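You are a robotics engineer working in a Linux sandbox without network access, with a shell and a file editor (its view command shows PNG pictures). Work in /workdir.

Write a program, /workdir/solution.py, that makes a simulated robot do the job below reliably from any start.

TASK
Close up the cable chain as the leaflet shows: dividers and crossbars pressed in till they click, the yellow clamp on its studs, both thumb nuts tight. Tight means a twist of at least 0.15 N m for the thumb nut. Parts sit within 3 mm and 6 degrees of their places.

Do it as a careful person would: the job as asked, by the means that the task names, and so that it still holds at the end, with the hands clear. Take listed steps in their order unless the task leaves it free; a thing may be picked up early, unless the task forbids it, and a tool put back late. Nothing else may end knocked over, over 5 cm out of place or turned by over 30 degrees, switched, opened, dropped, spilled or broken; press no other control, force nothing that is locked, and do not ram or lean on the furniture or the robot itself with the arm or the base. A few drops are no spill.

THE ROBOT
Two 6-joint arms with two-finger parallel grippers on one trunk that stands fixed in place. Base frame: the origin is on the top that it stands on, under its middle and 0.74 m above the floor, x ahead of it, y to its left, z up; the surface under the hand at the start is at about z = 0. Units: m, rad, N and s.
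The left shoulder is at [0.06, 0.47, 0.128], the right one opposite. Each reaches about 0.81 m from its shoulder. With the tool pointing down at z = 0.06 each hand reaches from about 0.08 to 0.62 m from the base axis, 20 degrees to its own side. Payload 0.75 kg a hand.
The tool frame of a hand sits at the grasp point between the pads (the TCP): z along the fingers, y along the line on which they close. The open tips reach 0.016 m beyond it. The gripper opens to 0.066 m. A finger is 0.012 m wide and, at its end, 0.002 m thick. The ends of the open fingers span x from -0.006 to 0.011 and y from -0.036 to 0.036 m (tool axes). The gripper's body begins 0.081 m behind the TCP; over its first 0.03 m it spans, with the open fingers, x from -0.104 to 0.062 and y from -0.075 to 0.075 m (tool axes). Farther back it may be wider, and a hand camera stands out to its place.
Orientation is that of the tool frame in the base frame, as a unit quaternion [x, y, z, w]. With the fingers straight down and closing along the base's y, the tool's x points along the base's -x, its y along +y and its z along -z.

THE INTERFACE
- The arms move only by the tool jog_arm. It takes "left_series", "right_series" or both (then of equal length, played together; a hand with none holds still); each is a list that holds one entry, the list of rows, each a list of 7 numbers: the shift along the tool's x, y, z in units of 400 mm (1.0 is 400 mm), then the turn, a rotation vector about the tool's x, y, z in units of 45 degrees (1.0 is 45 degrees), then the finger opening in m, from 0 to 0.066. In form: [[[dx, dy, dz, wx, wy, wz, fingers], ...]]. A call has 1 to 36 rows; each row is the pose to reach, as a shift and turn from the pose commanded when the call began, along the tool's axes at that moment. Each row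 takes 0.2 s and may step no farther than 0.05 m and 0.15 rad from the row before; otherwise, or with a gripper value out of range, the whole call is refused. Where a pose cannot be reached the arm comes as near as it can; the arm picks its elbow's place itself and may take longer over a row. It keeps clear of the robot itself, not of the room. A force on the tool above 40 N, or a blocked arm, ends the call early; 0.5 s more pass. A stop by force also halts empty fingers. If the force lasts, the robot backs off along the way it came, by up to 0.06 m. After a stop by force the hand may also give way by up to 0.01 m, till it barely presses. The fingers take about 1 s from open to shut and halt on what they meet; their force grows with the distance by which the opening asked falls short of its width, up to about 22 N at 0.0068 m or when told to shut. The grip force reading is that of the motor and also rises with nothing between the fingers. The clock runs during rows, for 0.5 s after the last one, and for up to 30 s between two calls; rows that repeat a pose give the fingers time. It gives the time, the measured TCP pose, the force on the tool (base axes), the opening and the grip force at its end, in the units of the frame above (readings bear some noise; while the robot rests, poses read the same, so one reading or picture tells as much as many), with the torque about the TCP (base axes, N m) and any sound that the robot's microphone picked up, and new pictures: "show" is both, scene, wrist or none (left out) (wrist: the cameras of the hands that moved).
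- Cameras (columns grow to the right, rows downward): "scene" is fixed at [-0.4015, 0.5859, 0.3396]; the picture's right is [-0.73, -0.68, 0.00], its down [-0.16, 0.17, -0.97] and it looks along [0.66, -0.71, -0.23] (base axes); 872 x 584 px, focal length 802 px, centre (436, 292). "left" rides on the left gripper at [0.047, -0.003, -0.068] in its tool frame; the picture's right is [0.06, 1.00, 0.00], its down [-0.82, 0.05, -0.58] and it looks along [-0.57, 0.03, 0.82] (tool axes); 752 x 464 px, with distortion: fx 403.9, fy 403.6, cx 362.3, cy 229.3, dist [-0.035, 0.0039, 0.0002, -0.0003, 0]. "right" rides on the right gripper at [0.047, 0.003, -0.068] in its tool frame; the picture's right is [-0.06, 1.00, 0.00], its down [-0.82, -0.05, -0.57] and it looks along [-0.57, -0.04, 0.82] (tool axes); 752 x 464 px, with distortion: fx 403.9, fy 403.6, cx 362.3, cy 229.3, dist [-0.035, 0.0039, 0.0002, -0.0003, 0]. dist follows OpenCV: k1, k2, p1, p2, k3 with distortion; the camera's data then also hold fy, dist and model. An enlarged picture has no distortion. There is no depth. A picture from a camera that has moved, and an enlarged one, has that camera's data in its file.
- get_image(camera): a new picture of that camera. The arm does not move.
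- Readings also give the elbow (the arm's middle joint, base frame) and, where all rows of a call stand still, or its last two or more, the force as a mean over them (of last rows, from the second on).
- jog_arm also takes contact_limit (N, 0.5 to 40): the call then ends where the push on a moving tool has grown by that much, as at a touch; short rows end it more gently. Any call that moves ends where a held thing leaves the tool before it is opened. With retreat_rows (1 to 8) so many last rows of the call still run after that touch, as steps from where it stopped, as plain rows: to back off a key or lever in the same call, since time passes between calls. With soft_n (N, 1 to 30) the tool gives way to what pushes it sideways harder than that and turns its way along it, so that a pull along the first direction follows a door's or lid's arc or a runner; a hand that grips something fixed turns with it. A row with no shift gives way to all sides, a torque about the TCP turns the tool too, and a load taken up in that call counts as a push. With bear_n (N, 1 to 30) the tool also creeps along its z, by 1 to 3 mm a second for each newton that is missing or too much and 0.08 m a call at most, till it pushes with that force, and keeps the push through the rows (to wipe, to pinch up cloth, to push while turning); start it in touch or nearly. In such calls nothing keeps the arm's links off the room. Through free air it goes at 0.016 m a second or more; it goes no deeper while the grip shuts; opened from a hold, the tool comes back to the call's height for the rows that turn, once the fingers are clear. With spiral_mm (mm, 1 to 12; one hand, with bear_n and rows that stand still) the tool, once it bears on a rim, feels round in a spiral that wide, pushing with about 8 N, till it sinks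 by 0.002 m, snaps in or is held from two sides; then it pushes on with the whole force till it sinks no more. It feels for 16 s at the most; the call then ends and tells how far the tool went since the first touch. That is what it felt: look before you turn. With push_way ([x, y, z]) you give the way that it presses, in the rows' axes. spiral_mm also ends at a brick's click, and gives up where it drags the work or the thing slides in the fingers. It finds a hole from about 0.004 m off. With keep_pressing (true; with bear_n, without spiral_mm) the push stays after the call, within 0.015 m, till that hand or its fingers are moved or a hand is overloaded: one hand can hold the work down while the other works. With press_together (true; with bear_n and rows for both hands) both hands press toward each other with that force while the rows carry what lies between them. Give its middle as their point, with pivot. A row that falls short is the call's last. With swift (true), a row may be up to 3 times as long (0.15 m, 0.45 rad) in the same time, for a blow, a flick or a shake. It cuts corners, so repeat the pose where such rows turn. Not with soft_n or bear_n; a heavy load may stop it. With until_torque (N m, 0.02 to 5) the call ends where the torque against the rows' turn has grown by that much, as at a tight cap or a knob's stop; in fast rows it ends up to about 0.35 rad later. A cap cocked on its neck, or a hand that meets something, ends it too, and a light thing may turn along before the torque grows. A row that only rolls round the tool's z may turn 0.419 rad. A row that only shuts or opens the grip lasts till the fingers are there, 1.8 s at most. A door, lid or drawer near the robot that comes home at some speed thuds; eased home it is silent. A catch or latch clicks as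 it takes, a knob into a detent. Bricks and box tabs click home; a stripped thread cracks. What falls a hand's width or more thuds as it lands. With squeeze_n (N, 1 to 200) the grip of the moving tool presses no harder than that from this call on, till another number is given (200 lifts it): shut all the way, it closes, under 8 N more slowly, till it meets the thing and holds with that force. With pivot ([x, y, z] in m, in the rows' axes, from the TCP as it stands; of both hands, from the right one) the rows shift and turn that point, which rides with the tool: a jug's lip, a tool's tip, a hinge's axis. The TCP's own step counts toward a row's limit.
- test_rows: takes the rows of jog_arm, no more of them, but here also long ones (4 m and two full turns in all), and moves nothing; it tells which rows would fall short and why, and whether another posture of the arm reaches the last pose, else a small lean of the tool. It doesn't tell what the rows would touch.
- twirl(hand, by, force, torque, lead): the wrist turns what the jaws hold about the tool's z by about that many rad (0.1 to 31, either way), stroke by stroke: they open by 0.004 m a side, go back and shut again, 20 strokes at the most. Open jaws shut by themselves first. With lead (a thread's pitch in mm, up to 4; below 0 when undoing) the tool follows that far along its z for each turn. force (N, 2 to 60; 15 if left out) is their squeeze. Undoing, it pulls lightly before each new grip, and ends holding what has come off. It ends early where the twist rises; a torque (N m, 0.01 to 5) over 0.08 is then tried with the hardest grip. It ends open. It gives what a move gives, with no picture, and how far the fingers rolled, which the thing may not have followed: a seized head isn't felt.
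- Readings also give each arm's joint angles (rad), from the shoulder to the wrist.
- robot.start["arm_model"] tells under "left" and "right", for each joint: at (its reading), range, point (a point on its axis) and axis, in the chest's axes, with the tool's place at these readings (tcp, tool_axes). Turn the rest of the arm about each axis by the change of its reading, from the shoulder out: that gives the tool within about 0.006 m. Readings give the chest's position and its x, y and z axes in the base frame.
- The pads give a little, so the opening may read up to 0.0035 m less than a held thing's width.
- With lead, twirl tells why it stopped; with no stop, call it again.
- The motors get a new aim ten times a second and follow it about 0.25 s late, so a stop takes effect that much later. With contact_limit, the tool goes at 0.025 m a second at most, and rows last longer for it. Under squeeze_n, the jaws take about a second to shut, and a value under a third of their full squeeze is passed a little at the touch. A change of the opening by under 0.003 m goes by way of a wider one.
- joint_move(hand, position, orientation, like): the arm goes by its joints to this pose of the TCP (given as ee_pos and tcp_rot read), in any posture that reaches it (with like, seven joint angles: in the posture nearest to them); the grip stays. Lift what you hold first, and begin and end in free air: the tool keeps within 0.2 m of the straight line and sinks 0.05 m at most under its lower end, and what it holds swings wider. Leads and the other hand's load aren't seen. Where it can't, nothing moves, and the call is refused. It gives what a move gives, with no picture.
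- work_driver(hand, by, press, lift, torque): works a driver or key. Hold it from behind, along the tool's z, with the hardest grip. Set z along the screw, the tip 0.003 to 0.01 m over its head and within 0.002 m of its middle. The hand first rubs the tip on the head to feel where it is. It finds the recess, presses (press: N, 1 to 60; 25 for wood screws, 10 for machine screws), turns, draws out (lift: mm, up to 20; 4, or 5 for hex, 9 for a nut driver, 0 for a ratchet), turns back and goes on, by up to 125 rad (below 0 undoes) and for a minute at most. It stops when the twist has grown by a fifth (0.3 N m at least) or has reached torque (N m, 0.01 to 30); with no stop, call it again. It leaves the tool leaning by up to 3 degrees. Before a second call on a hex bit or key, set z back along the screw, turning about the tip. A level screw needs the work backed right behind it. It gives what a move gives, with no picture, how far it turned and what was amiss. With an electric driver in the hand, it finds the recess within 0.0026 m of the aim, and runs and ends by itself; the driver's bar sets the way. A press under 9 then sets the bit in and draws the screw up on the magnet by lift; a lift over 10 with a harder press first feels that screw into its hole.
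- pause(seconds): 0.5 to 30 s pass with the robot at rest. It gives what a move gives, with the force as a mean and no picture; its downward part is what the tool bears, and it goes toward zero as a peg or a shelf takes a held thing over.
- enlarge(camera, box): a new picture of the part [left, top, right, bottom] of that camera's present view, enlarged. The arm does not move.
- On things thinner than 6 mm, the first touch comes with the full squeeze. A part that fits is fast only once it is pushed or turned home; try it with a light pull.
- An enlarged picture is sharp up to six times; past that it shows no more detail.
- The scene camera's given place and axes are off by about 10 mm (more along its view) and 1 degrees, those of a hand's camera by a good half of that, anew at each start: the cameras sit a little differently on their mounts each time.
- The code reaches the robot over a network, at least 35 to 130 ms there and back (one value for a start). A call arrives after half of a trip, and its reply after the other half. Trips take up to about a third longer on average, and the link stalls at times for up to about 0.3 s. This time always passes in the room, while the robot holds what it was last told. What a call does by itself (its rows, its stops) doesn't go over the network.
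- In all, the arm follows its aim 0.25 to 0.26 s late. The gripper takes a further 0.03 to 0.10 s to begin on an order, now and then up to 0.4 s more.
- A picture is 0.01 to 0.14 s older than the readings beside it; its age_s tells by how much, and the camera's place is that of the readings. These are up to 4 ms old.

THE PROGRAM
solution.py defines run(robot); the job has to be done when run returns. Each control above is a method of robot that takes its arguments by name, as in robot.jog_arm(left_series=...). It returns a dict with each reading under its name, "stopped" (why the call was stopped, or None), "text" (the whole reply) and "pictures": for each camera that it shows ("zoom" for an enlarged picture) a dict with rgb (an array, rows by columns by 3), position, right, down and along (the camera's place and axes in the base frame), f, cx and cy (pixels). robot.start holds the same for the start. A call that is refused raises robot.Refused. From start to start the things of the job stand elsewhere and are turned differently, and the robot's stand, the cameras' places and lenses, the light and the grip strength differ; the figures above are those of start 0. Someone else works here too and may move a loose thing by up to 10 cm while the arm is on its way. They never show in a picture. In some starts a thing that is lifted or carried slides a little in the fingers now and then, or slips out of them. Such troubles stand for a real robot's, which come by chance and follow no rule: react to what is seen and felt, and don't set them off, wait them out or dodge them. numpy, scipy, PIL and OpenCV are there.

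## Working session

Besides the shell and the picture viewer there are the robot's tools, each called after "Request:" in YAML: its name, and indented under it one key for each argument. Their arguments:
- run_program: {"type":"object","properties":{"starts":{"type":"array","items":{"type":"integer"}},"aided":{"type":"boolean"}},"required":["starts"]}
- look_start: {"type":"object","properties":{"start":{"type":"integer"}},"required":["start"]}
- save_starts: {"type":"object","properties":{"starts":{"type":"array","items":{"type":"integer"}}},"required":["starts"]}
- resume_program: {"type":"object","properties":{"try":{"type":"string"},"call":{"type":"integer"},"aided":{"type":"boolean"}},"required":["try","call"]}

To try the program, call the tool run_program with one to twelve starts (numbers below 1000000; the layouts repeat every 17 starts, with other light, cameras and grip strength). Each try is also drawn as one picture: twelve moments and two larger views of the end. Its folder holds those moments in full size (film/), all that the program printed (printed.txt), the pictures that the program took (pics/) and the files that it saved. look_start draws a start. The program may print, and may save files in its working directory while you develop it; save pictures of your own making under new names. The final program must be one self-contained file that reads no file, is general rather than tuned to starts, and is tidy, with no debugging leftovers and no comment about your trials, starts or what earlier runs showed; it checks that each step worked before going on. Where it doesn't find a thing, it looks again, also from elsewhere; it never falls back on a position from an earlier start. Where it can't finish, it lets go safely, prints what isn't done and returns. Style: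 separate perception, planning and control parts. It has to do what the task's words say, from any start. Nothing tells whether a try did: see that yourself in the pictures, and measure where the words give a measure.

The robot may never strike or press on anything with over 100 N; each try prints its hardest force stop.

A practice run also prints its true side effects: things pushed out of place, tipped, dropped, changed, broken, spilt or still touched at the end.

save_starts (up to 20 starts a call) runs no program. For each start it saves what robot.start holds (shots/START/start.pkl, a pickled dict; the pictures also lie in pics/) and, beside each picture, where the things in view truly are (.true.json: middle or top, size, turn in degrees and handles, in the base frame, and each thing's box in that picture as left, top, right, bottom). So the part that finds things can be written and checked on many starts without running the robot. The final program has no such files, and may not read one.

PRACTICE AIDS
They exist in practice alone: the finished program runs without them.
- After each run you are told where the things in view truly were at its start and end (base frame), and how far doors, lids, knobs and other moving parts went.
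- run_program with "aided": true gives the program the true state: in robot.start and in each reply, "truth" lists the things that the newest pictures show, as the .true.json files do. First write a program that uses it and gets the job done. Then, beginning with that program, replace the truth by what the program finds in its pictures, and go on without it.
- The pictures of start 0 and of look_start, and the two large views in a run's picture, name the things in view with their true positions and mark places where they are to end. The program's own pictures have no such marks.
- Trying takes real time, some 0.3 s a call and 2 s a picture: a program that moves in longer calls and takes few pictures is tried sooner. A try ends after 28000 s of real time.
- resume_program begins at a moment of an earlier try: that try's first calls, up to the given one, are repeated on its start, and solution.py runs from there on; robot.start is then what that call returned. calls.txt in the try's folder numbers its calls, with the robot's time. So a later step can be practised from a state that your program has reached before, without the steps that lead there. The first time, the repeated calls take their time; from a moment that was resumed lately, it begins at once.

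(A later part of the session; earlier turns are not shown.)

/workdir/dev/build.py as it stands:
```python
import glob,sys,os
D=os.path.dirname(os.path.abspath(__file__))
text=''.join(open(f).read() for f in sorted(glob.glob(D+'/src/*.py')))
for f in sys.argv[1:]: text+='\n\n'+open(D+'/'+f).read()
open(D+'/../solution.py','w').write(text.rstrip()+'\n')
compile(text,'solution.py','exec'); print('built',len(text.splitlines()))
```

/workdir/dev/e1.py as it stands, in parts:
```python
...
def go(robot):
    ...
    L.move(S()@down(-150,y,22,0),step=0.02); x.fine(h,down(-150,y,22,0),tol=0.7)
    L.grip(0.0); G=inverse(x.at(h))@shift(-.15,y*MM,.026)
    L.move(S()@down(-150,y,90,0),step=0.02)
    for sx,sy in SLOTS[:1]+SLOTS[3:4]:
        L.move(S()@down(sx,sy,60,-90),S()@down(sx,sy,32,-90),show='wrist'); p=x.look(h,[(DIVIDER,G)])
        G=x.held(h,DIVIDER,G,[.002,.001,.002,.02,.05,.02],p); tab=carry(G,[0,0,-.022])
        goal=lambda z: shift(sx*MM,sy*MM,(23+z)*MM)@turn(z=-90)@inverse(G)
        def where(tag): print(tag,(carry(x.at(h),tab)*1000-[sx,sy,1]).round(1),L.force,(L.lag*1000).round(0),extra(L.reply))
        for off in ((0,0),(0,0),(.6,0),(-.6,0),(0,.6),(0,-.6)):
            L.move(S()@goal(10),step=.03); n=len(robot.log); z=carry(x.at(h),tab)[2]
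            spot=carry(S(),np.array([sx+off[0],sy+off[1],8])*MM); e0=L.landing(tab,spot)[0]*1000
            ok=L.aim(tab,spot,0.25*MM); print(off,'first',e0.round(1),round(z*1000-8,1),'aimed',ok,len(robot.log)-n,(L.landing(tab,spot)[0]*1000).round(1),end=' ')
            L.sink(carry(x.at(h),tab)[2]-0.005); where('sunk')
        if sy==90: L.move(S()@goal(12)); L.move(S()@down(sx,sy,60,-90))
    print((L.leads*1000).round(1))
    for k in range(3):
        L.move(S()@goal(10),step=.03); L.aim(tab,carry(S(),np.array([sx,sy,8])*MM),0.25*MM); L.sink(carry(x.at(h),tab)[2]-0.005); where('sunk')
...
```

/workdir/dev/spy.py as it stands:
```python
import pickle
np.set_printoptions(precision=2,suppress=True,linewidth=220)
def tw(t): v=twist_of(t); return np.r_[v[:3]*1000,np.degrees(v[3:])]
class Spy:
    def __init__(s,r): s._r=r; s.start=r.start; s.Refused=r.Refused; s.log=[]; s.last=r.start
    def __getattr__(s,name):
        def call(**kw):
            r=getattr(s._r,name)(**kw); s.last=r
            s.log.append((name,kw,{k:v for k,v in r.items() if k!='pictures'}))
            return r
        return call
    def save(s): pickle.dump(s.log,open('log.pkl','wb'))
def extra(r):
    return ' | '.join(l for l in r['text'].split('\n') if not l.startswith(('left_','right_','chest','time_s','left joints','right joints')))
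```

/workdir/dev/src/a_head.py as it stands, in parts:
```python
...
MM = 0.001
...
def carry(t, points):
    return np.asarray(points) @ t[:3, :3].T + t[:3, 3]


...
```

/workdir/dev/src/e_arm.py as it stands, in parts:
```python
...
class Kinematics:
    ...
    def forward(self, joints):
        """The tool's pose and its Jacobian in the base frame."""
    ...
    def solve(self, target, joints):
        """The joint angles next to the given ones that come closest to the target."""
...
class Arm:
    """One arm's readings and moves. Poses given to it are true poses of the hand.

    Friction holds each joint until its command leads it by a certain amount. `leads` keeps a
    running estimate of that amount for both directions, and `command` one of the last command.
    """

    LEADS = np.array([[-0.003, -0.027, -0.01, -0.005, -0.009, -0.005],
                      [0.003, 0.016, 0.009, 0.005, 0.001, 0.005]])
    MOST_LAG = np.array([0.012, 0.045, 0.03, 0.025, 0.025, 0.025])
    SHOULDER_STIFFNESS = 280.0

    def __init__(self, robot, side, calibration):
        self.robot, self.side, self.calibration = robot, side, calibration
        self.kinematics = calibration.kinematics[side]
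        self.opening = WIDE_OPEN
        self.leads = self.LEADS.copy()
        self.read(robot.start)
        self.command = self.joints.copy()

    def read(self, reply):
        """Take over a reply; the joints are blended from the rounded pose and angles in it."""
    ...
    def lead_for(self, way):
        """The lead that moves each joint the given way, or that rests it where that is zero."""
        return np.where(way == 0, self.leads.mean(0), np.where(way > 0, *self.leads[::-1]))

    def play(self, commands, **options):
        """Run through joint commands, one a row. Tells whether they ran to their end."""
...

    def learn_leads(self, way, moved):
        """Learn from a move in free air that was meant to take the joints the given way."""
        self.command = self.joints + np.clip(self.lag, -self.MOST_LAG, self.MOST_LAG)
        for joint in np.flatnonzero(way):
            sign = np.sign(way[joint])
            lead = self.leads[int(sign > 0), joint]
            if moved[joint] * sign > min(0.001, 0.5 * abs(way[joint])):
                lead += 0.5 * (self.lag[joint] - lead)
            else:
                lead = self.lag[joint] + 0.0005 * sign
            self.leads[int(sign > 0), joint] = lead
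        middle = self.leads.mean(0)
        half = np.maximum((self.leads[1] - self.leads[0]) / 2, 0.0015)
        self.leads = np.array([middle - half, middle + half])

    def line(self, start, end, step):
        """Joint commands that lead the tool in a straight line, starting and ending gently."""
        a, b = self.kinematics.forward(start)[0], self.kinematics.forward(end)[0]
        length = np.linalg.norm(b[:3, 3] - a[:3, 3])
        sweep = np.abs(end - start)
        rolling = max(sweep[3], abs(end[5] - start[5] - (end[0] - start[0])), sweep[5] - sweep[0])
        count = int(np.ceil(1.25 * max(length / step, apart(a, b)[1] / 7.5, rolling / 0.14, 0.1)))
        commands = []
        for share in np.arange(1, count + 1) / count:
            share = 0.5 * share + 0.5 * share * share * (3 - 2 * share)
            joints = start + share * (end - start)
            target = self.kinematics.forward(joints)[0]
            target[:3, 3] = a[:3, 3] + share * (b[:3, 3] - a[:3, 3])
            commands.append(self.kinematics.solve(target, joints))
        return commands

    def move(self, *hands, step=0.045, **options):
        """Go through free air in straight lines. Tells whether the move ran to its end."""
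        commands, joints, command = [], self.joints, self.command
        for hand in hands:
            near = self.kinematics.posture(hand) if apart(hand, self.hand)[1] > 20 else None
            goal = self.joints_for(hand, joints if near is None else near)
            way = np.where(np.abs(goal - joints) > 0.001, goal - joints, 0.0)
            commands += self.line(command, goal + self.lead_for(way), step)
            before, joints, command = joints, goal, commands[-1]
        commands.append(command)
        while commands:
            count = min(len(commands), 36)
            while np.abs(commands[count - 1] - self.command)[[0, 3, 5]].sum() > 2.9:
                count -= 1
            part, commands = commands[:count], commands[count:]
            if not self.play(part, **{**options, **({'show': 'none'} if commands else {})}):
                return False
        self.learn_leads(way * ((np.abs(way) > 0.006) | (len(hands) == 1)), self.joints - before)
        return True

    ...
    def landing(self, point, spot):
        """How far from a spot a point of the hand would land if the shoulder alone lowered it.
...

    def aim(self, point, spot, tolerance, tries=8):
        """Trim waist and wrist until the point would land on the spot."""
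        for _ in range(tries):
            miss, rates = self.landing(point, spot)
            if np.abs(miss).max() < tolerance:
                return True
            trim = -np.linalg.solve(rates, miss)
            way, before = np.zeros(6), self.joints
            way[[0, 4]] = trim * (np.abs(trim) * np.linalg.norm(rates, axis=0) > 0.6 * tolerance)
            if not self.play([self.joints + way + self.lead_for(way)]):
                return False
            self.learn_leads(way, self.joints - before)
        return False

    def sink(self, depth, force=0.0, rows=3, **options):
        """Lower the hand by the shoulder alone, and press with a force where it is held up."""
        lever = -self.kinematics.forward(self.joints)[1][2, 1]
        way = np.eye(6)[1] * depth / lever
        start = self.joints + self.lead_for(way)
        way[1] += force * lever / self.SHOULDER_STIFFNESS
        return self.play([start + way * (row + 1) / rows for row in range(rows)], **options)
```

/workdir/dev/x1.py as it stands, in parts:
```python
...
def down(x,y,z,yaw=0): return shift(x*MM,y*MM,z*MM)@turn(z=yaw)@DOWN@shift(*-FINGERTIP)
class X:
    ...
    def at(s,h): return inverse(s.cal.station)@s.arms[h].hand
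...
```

```bash
cd /workdir/dev; python3 - <<'E'
s=open('src/e_arm.py').read()
s=s.replace('''    Friction holds each joint until its command leads it by a certain amount. `leads` keeps a
    running estimate of that amount for both directions, and `command` one of the last command.
    """

    LEADS = np.array([[-0.003, -0.027, -0.01, -0.005, -0.009, -0.005],
                      [0.003, 0.016, 0.009, 0.005, 0.001, 0.005]])
''','''    Friction holds each joint until its command lies beyond a band around a neutral value.
    `neutral` is a running estimate of that value, and `command` one of the last command.
    """

    NEUTRAL = np.array([0.0, -0.006, 0.0, 0.0, -0.003, 0.0])
    BAND = np.array([0.0022, 0.022, 0.008, 0.0015, 0.0035, 0.003])
''')
s=s.replace("self.leads = self.LEADS.copy()","self.neutral = self.NEUTRAL.copy()")
s=s.replace("return np.where(way == 0, self.leads.mean(0), np.where(way > 0, *self.leads[::-1]))","return self.neutral + self.BAND * np.sign(way)")
a=s.index("    def learn_leads"); b=s.index("    def line(")
s=s[:a]+'''    def learn_neutral(self, way):
        """Learn from a move in free air that was meant to take the joints the given way."""
        self.command = self.joints + np.clip(self.lag, -self.MOST_LAG, self.MOST_LAG)
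        self.neutral += 0.5 * (self.lag - self.lead_for(way)) * (way != 0)

'''+s[b:]
s=s.replace("before, joints, command = joints, goal, commands[-1]","joints, command = goal, commands[-1]")
s=s.replace("self.learn_leads(way * ((np.abs(way) > 0.006) | (len(hands) == 1)), self.joints - before)","self.learn_neutral(way * ((np.abs(way) > 0.006) | (len(hands) == 1)))")
a=s.index("    def aim("); b=s.index("    def sink(")
s=s[:a]+'''    def aim(self, point, spot, tolerance, tries=8):
        """Trim waist and wrist until the point would land on the spot.

        The robot overlooks tiny changes of its command, so each trim comes with a nudge to the
        shoulder that stays within that joint's friction.
        """
        command = self.command.copy()
        command[1:3] = (self.joints + self.neutral)[1:3]
        for _ in range(tries):
            miss, rates = self.landing(point, spot)
            if np.abs(miss).max() < tolerance:
                return True
            trim = -np.linalg.solve(rates, miss)
            way = np.zeros(6)
            way[[0, 4]] = trim * (np.abs(trim) * np.linalg.norm(rates, axis=0) > 0.6 * tolerance)
            command[[0, 4]] = (self.joints + way + self.lead_for(way))[[0, 4]]
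            if not self.play([command - 0.008 * np.eye(6)[1], command.copy()]):
                return False
            self.learn_neutral(way)
        return False

    def sink(self, depth, force=0.0, rows=2, **options):
        """Lower the hand by the shoulder alone, and press with a force where it is held up."""
        lever = -self.kinematics.forward(self.joints)[1][2, 1]
        way = np.eye(6)[1] * depth / lever
        start = self.joints + self.lead_for(way)
        start[[3, 5]] = self.command[[3, 5]]
        way[1] += force * lever / self.SHOULDER_STIFFNESS
        return self.play([start + way * (row + 1) / rows for row in range(rows)], **options)


'''
open('src/e_arm.py','w').write(s)
s=open('e1.py').read()
a=s.index("        for off in")
s=s[:a]+'''        for off in ((0,0),(0,0),(0,0),(.8,0),(-.8,0),(0,.8),(0,-.8),(1.3,0),(0,1.3)):
            L.move(S()@goal(10),step=.03); n=len(robot.log); z=carry(x.at(h),tab)[2]
            spot=carry(S(),np.array([sx+off[0],sy+off[1],8])*MM); e0=L.landing(tab,spot)[0]*1000
            ok=L.aim(tab,spot,0.3*MM); Z=lambda:carry(x.at(h),tab)[2]; P=lambda:(carry(x.at(h),tab)*1000-[sx,sy,1]).round(1)
            print(off,e0.round(1),round(z*1000-8,1),ok,len(robot.log)-n,(L.landing(tab,spot)[0]*1000).round(1),end=' ')
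            L.sink(Z()-0.004); print('sunk',P(),end=' ')
            L.sink(min(0.003,Z()-0.001),5); print('press',P(),extra(L.reply))
            if Z()<0.003: L.sink(-0.004,-4)
        L.move(S()@goal(12)); L.move(S()@down(sx,sy,60,-90))
    print((L.neutral*1000).round(1))
'''
open('e1.py','w').write(s)
E
python3 build.py spy.py x1.py e1.py
```

```text
built 833
```

Request:
run_program:
  starts: [1]
  aided: true

```text
start 1: the program ran to its end; ended at 173 s after 155 calls; force stops 0; side effects: duct divider1 is still touched; picture: runs/019_start1/film.png
truly, at the start (base frame, m): hose clamp middle [0.099, -0.282, 0.009], turned -81.0 degrees; hose divider middle [0.205, 0.135, 0.026], turned 0.0 degrees; hose divider middle [0.205, 0.091, 0.026], turned 0.0 degrees; hose divider middle [0.205, 0.047, 0.026], turned 0.0 degrees; hose divider middle [0.205, 0.003, 0.026], turned 0.0 degrees; hose divider middle [0.205, -0.041, 0.026], turned 0.0 degrees; hose divider middle [0.205, -0.085, 0.026], turned 0.0 degrees; crossbar middle [0.139, 0.337, 0.004], turned 14.0 degrees; crossbar middle [0.248, 0.358, 0.012], turned 0.0 degrees; crossbar middle [0.3, 0.352, 0.012], turned 1.0 degrees; crossbar middle [0.467, 0.308, 0.004], turned -27.0 degrees; crossbar middle [0.392, 0.355, 0.012], turned -2.0 degrees; thumb nut middle [0.382, -0.298, 0.008], turned 81.0 degrees; thumb nut middle [0.27, -0.269, 0.008], turned -156.0 degrees; cable chain leaflet middle [0.558, -0.044, 0.133], turned -90.0 degrees
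truly, at the end (base frame, m): hose clamp middle [0.099, -0.282, 0.009], turned -81.0 degrees; hose divider middle [0.338, -0.004, 0.062], turned -90.0 degrees; hose divider middle [0.205, 0.091, 0.026], turned 0.0 degrees; hose divider middle [0.205, 0.047, 0.026], turned 0.0 degrees; hose divider middle [0.205, 0.003, 0.026], turned 0.0 degrees; hose divider middle [0.205, -0.041, 0.026], turned 0.0 degrees; hose divider middle [0.205, -0.085, 0.026], turned 0.0 degrees; crossbar middle [0.139, 0.337, 0.004], turned 14.0 degrees; crossbar middle [0.467, 0.308, 0.004], turned -27.0 degrees; crossbar middle [0.392, 0.355, 0.012], turned -2.0 degrees; thumb nut middle [0.382, -0.298, 0.008], turned 81.0 degrees; thumb nut middle [0.27, -0.269, 0.008], turned -156.0 degrees; cable chain leaflet middle [0.558, -0.044, 0.133], turned -90.0 degrees
mount left [ 7.24 -7.34 -3.66  0.18 -0.45  0.73] 0.95 354
look left 0.74 1060 miss [ 5.66 -3.69 -0.75  2.6   0.89 -2.95] after [-0.    0.01  0.    0.    0.    0.  ]
look left 0.69 374 miss [-2.69  3.49 -0.39  0.04  0.19  0.05] after [-0.07  0.01 -0.22  0.01  0.11  0.01]
  fine [-1.4  0.2 -1.7] [ 1.1 -1.   2.7] [ 0.8  0.3 -1.4] [ 0.6 -0.2  1. ] [-0.2   0.02 -0.2 ] [  3. -19.  -3.   0.   2.  -0.]
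look left 0.76 477 miss [ 1.4   0.74 -0.01  0.38 -0.3  -0.04] after [ 0.    0.02  0.02  0.03 -0.01  0.  ]
held [ 0.21 -0.42 -0.62 -0.    0.06 -0.16] 0.72 85 [0.09 0.06 0.19 0.14 0.16 0.23]
(0, 0) [-2.1 -0.7] 1.1 True 4 [-0.2 -0.2] sunk [-0.3  0.   2. ] press [-0.2 -0.1 -0.8] heard: snap
(0, 0) [-0.8 -1.5] 2.3 False 8 [ 1.4 -0.4] sunk [ 1.  -0.   5.1] press [-0.3 -0.  -0.2] heard: snap
(0, 0) [-0.8  1.7] 1.3 True 1 [0.1 0.2] sunk [-0.2  0.2  3.5] press [-0.2 -0.2 -0.6] heard: snap
(0.8, 0) [-1.8  0.9] 1.0 True 4 [ 0.3 -0.2] sunk [0.3 0.1 4.6] press [-0.4  0.2  0.3] 
(-0.8, 0) [-0.4  1.1] 3.2 True 2 [-0.   0.2] sunk [-1.2  1.   5.6] press [-0.7  0.3  1.7] 
(0, 0.8) [-0.7 -0.6] 2.7 False 8 [ 1.5 -0.5] sunk [1.  0.8 5.4] press [-0.4  0.3  0.4] 
(0, -0.8) [-1.9  3.2] 2.7 True 7 [-0.1 -0.3] sunk [-0.3  0.2  1.8] press [-0.  -0.1 -0.6] heard: snap
(1.3, 0) [-1.4  1.3] 2.0 True 3 [-0.3 -0. ] sunk [0.6 0.  5.4] press [-0.4  0.4  0.4] 
(0, 1.3) [-0.6 -0.2] 2.8 True 6 [0.1 0.2] sunk [-0.2  1.7  6. ] press [-0.2  1.6  5.9] 
look left 0.78 534 miss [-0.26  1.03 -0.31  0.2   0.01  0.07] after [ 0.02  0.07 -0.04  0.11  0.01  0.03]
held [-0.07 -0.04  0.21 -0.07 -0.44  0.15] 0.77 103 [0.1  0.05 0.23 0.12 0.16 0.19]
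(0, 0) [-0.1  0. ] 3.1 True 0 [-0.1  0. ] sunk [-0.1  0.3  3.4] press [-0.  -0.  -0.3] heard: snap
(0, 0) [-0.1  0.9] 1.2 True 2 [-0.1  0. ] sunk [-0.6  0.5  5.7] press [-0.5  0.1  2.1] 
(0, 0) [-0.4  1.4] 2.1 True 5 [0.2 0.1] sunk [ 0.7 -0.2  5.5] press [-0.4  0.2  0.5] 
(0.8, 0) [-0.3 -0.8] 1.8 True 1 [ 0.  -0.2] sunk [ 0.8 -0.2  5.9] press [-0.4  0.1  0.5] 
(-0.8, 0) [0.  1.8] 2.2 True 7 [-0.1 -0.1] sunk [-0.6 -0.7  5.6] press [-0.2 -0.3 -0.1] heard: snap
(0, 0.8) [0.2 0.7] 5.2 False 8 [-0.2 -0.8] sunk [-0.8  0.3  5.6] press [-0.2  0.4  1.3] 
(0, -0.8) [ 0.2 -0.2] 3.3 True 0 [ 0.2 -0.2] sunk [-0.1  0.1  4.9] press [-0.4  0.6  0.6] 
(1.3, 0) [-2.4  0.4] 2.3 True 2 [-0.2  0.1] sunk [0.8 0.6 5.7] press [-0.4  0.2  1.1] 
(0, 1.3) [-0.8  0.2] 3.4 True 1 [0.2 0.1] sunk [0.6 0.8 5.8] press [-0.4  0.4  2.3] 
[  0.1 -17.5   9.1  -0.8  -6.9  -1.3]
```

```bash
cd /workdir && ls . dev dev/src && wc -l dev/src/*.py && cat dev/src/a_head.py dev/src/b_solid.py dev/src/c_models.py
```

```text
.:
dev
pics
runs
shots
solution.py
start0

dev:
ba.py
ba0.pkl
ba1.pkl
base.py
bp.py
build.py
e1.py
e2.py
fing.py
geo.py
kin0.py
lib.py
montage.py
plot.py
spy.py
src
t1.py
t2.py
t3.py
t4.py
t5.py
t6.py
t7.py
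x1.py

dev/src:
a_head.py
b_solid.py
c_models.py
d_vision.py
e_arm.py
   71 dev/src/a_head.py
   77 dev/src/b_solid.py
   77 dev/src/c_models.py
  239 dev/src/d_vision.py
  271 dev/src/e_arm.py
  735 total
"""Close up a cable chain: dividers, crossbars, hose clamp and thumb nuts.

The arms are soft and read their own pose only roughly, so every precise move is steered by the
hand cameras: solid models of the parts are fitted to the edges in a picture, and the hand is
moved by the difference between where a part is and where it belongs.
"""
import cv2
import numpy as np
from scipy.spatial.transform import Rotation

MM = 0.001


# ======================================================================================
# Geometry: poses are 4 x 4 matrices
# ======================================================================================

def pose(position=(0, 0, 0), rotvec=(0, 0, 0)):
    t = np.eye(4)
    t[:3, :3] = Rotation.from_rotvec(rotvec).as_matrix()
    t[:3, 3] = position
    return t


def shift(x=0.0, y=0.0, z=0.0):
    return pose((x, y, z))


def turn(x=0.0, y=0.0, z=0.0):
    """A turn by a rotation vector in degrees."""
    return pose(rotvec=np.radians([x, y, z]))


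def inverse(t):
    back = np.eye(4)
    back[:3, :3] = t[:3, :3].T
    back[:3, 3] = -t[:3, :3].T @ t[:3, 3]
    return back


def carry(t, points):
    return np.asarray(points) @ t[:3, :3].T + t[:3, 3]


def rotvec_of(t):
    return Rotation.from_matrix(t[:3, :3]).as_rotvec()


def twist_of(t):
    return np.r_[t[:3, 3], rotvec_of(t)]


def apart(a, b):
    """Distance and angle in degrees between two poses."""
    between = inverse(a) @ b
    return np.linalg.norm(between[:3, 3]), np.degrees(np.linalg.norm(rotvec_of(between)))


def heading(t):
    """Direction in degrees of a pose's x axis, seen from above."""
    return np.degrees(np.arctan2(t[1, 0], t[0, 0]))


def wrap(angle, period=360.0):
    return (angle + period / 2) % period - period / 2


def unit(v):
    return v / np.maximum(np.linalg.norm(v, axis=-1, keepdims=True), 1e-12)


# ======================================================================================
# Solid models
# ======================================================================================

# Typical colours of the materials; every picture gets its own gain and colour cast on top.
COLOURS = {
    'table': (115, 135, 115), 'shade': (52, 60, 52), 'plate': (58, 56, 58), 'grey': (160, 154, 158),
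    'floor': (115, 110, 114), 'hole': (28, 28, 28), 'red': (150, 28, 28),
    'green': (48, 130, 80), 'blue': (45, 78, 140), 'brass': (160, 115, 25),
    'yellow': (195, 155, 38), 'steel': (155, 148, 146), 'stud': (120, 110, 100),
    'pin': (95, 88, 84), 'rack': (175, 165, 150), 'orange': (180, 92, 35),
    'finger': (26, 25, 22), 'nut': (58, 55, 55), 'unknown': (100, 100, 100),
}
MATERIAL = {name: index for index, name in enumerate(COLOURS)}


class Solid:
    """A convex body between two matching rings of corners, given in mm."""

    def __init__(self, material, ring_a, ring_b, smooth=False):
        self.material = MATERIAL[material]
        self.corners = np.vstack([ring_a, ring_b]) * MM
        count = len(ring_a)
        ring = np.arange(count)
        after = (ring + 1) % count
        faces = [[i, j, j + count, i + count] for i, j in zip(ring, after)] + [ring, ring + count]
        middle = self.corners.mean(0)
        self.normals, self.offsets = np.zeros((count + 2, 3)), np.zeros(count + 2)
        for k, face in enumerate(faces):
            points = self.corners[face]
            centre = points.mean(0)
            normal = unit(np.cross(points - centre, np.roll(points, -1, 0) - centre).sum(0))
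            self.normals[k] = normal * np.sign(normal @ (centre - middle))
            self.offsets[k] = self.normals[k] @ centre
        self.ends = self.corners[np.vstack([np.c_[ring, after], np.c_[ring, after] + count,
                                            np.c_[after, after + count]])]
        self.sides = np.vstack([np.c_[ring, np.full(count, count)],
                                np.c_[ring, np.full(count, count + 1)], np.c_[ring, after]])
        self.sharp = np.r_[np.ones(2 * count, bool), np.full(count, not smooth)]


def prism(material, outline, axis, low, high, smooth=False):
    outline = np.asarray(outline, float)
    return Solid(material, np.insert(outline, axis, low, 1), np.insert(outline, axis, high, 1),
                 smooth)


def box(material, x, y, z):
    return prism(material, [(x[0], y[0]), (x[1], y[0]), (x[1], y[1]), (x[0], y[1])], 2, *z)


def rod(material, centre, radius, axis, low, high, corners=20):
    angles = np.arange(corners) * 2 * np.pi / corners
    outline = centre + radius * np.c_[np.cos(angles), np.sin(angles)]
    return prism(material, outline, axis, low, high, smooth=True)


def around(centre, size):
    return centre - size / 2, centre + size / 2


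class Model:
    """A rigid thing made of solids."""

    def __init__(self, solids):
        self.solids = solids
        self.ends = np.vstack([s.ends for s in solids])
        self.sharp = np.concatenate([s.sharp for s in solids])
        self.owner = np.concatenate([np.full(len(s.ends), k) for k, s in enumerate(solids)])
        self.side_normals = np.vstack([s.normals[s.sides] for s in solids])
        self.corners = np.vstack([s.corners for s in solids])
        self.first_corner = np.cumsum([0] + [len(s.corners) for s in solids[:-1]])

    def __add__(self, other):
        return Model(self.solids + other.solids)


# The station is the chain with its hoses and end plate, and the rack in front of it. Its frame
# lies on the table under the middle of the chain, x across the chain and y along it. Sizes: mm.
PITCH = 60
OPEN_LINKS = (90, 30, -30, -90, -150)
CLOSED_LINK = 150
SLOTS = [(x, y) for y in (90, -30, -150) for x in (17, -17)]
RACK_X = -150
RACK_PLACES = (110, 66, 22, -22, -66, -110)
STUDS = [(-58, -215), (58, -215)]
STUD_TOP = 48
WALL_TOP = 54


def link_solids(y):
    solids = [box('floor', (-50, 50), around(y, 30), (2, 8))]
    for s in (-1, 1):
        side = [(-19.5, 0), (19.5, 0), (29.8, 14.4), (29.8, 39.6), (25.2, 46), (-25.2, 46),
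                (-29.8, 39.6), (-29.8, 14.4)]
        solids.append(prism('plate', np.add(side, (y, 0)), 0, s * 50, s * 57))
        for t in (-1, 1):
            tooth = np.array([(7.5, 46), (25.2, 46), (19.5, 54), (8.5, 54), (7.5, 53)]) * (t, 1)
            solids.append(prism('plate', tooth + (y, 0), 0, s * 50, s * 57))
        solids.append(rod('plate', (y - PITCH / 2, 25), 21, 0, s * 57, s * 58.8))
        solids.append(rod('pin', (y - PITCH / 2, 25), 6, 0, s * 58.8, s * 60, 12))
    return solids


def station_model():
    solids = [solid for y in (CLOSED_LINK, *OPEN_LINKS) for solid in link_solids(y)]
    solids += [box('hole', around(x, 5.1), around(y, 15), (7, 8.01)) for x, y in SLOTS]
    for colour, x in (('blue', -34), ('green', 0), ('red', 34)):
        solids.append(rod(colour, (x, 16), 8, 1, -250, 200))
        for y, s in ((200, 1), (-250, -1)):
            solids.append(rod('brass', (x, 16), 8.8, 1, y, y + s * 12))
            solids.append(rod('brass', (x, 16), 6.3, 1, y + s * 12, y + s * 24))
    for s, stud in zip((-1, 1), STUDS):
        solids += [rod('stud', stud, 3, 2, 15.6, 47.6, 12),
                   box('steel', (s * 57, s * 74.5), around(CLOSED_LINK, 29), (0, 4.4)),
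                   box('steel', (s * 50.3, s * 56.5), (-200, -181), (3, 39.7)),
                   box('grey', (s * 49, s * 57), around(CLOSED_LINK, 14.2), (46, 53.6))]
    return Model(solids + [
        box('grey', (-49, 49), around(CLOSED_LINK, 21.8), (46.4, 53.6)),
        box('yellow', (-72, 72), around(-215, 24), (3, 15.6)),
        box('steel', (-75, 75), (-262, -181), (0, 3)),
        box('rack', around(RACK_X, 34), (-125, 125), (3, 11)),
        box('rack', around(RACK_X, 34), (-139, 139), (0, 3)),
        box('shade', (-50, 50), (-181, 165), (-1, 0.05))])


def fingers_model(gap):
    """Both fingers in the hand's frame at an opening in m."""
    half, solids = gap / 2 / MM, []
    for s in (-1, 1):
        tip = [(-2.55, 0, 16), (7.55, 0, 16), (7.55, 1.5, 16), (-2.55, 1.5, 16)]
        root = [(-22.9, 5.66, -40), (18.3, 5.66, -40), (18.3, 27.1, -40), (-22.9, 27.1, -40)]
        solids.append(Solid('finger', *(np.add(ring, (0, half, 0)) * (1, s, 1)
                                        for ring in (tip, root))))
        solids.append(box('unknown', (-30, 22), (s * (half + 5), s * (half + 60)), (-47, -37)))
    return Model(solids)


STATION = station_model()
FINGERTIP = np.array([2.5, 0, 16]) * MM

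# Each loose part has its frame in its middle, with z up when it is fitted.
DIVIDER = Model([
    prism('orange', [(-13, -15), (13, -15), (13, 19), (10, 22), (-10, 22), (-13, 19)], 1, -2, 2),
    box('orange', (-7, 7), (-2, 2), (-22, -15))])
CROSSBAR = Model([box('grey', (-10.9, 10.9), (-49, 49), (-3.7, 3.7)),
                  box('grey', (-7.1, 7.1), (49, 57), (-3.8, 3.8)),
                  box('grey', (-7.1, 7.1), (-57, -49), (-3.8, 3.8))])
CLAMP = Model([box('yellow', (-12, 12), (-72, 72), (-9, 9))]
              + [rod('hole', (0, y), 3.5, 2, 8, 9.01, 16) for y in (-58, 58)])
NUT = Model([rod('nut', (0, 0), 12, 2, -2, 8, 12), rod('brass', (0, 0), 6, 2, -8, -2, 12),
             rod('hole', (0, 0), 3.5, 2, 7, 8.01, 12)])
```

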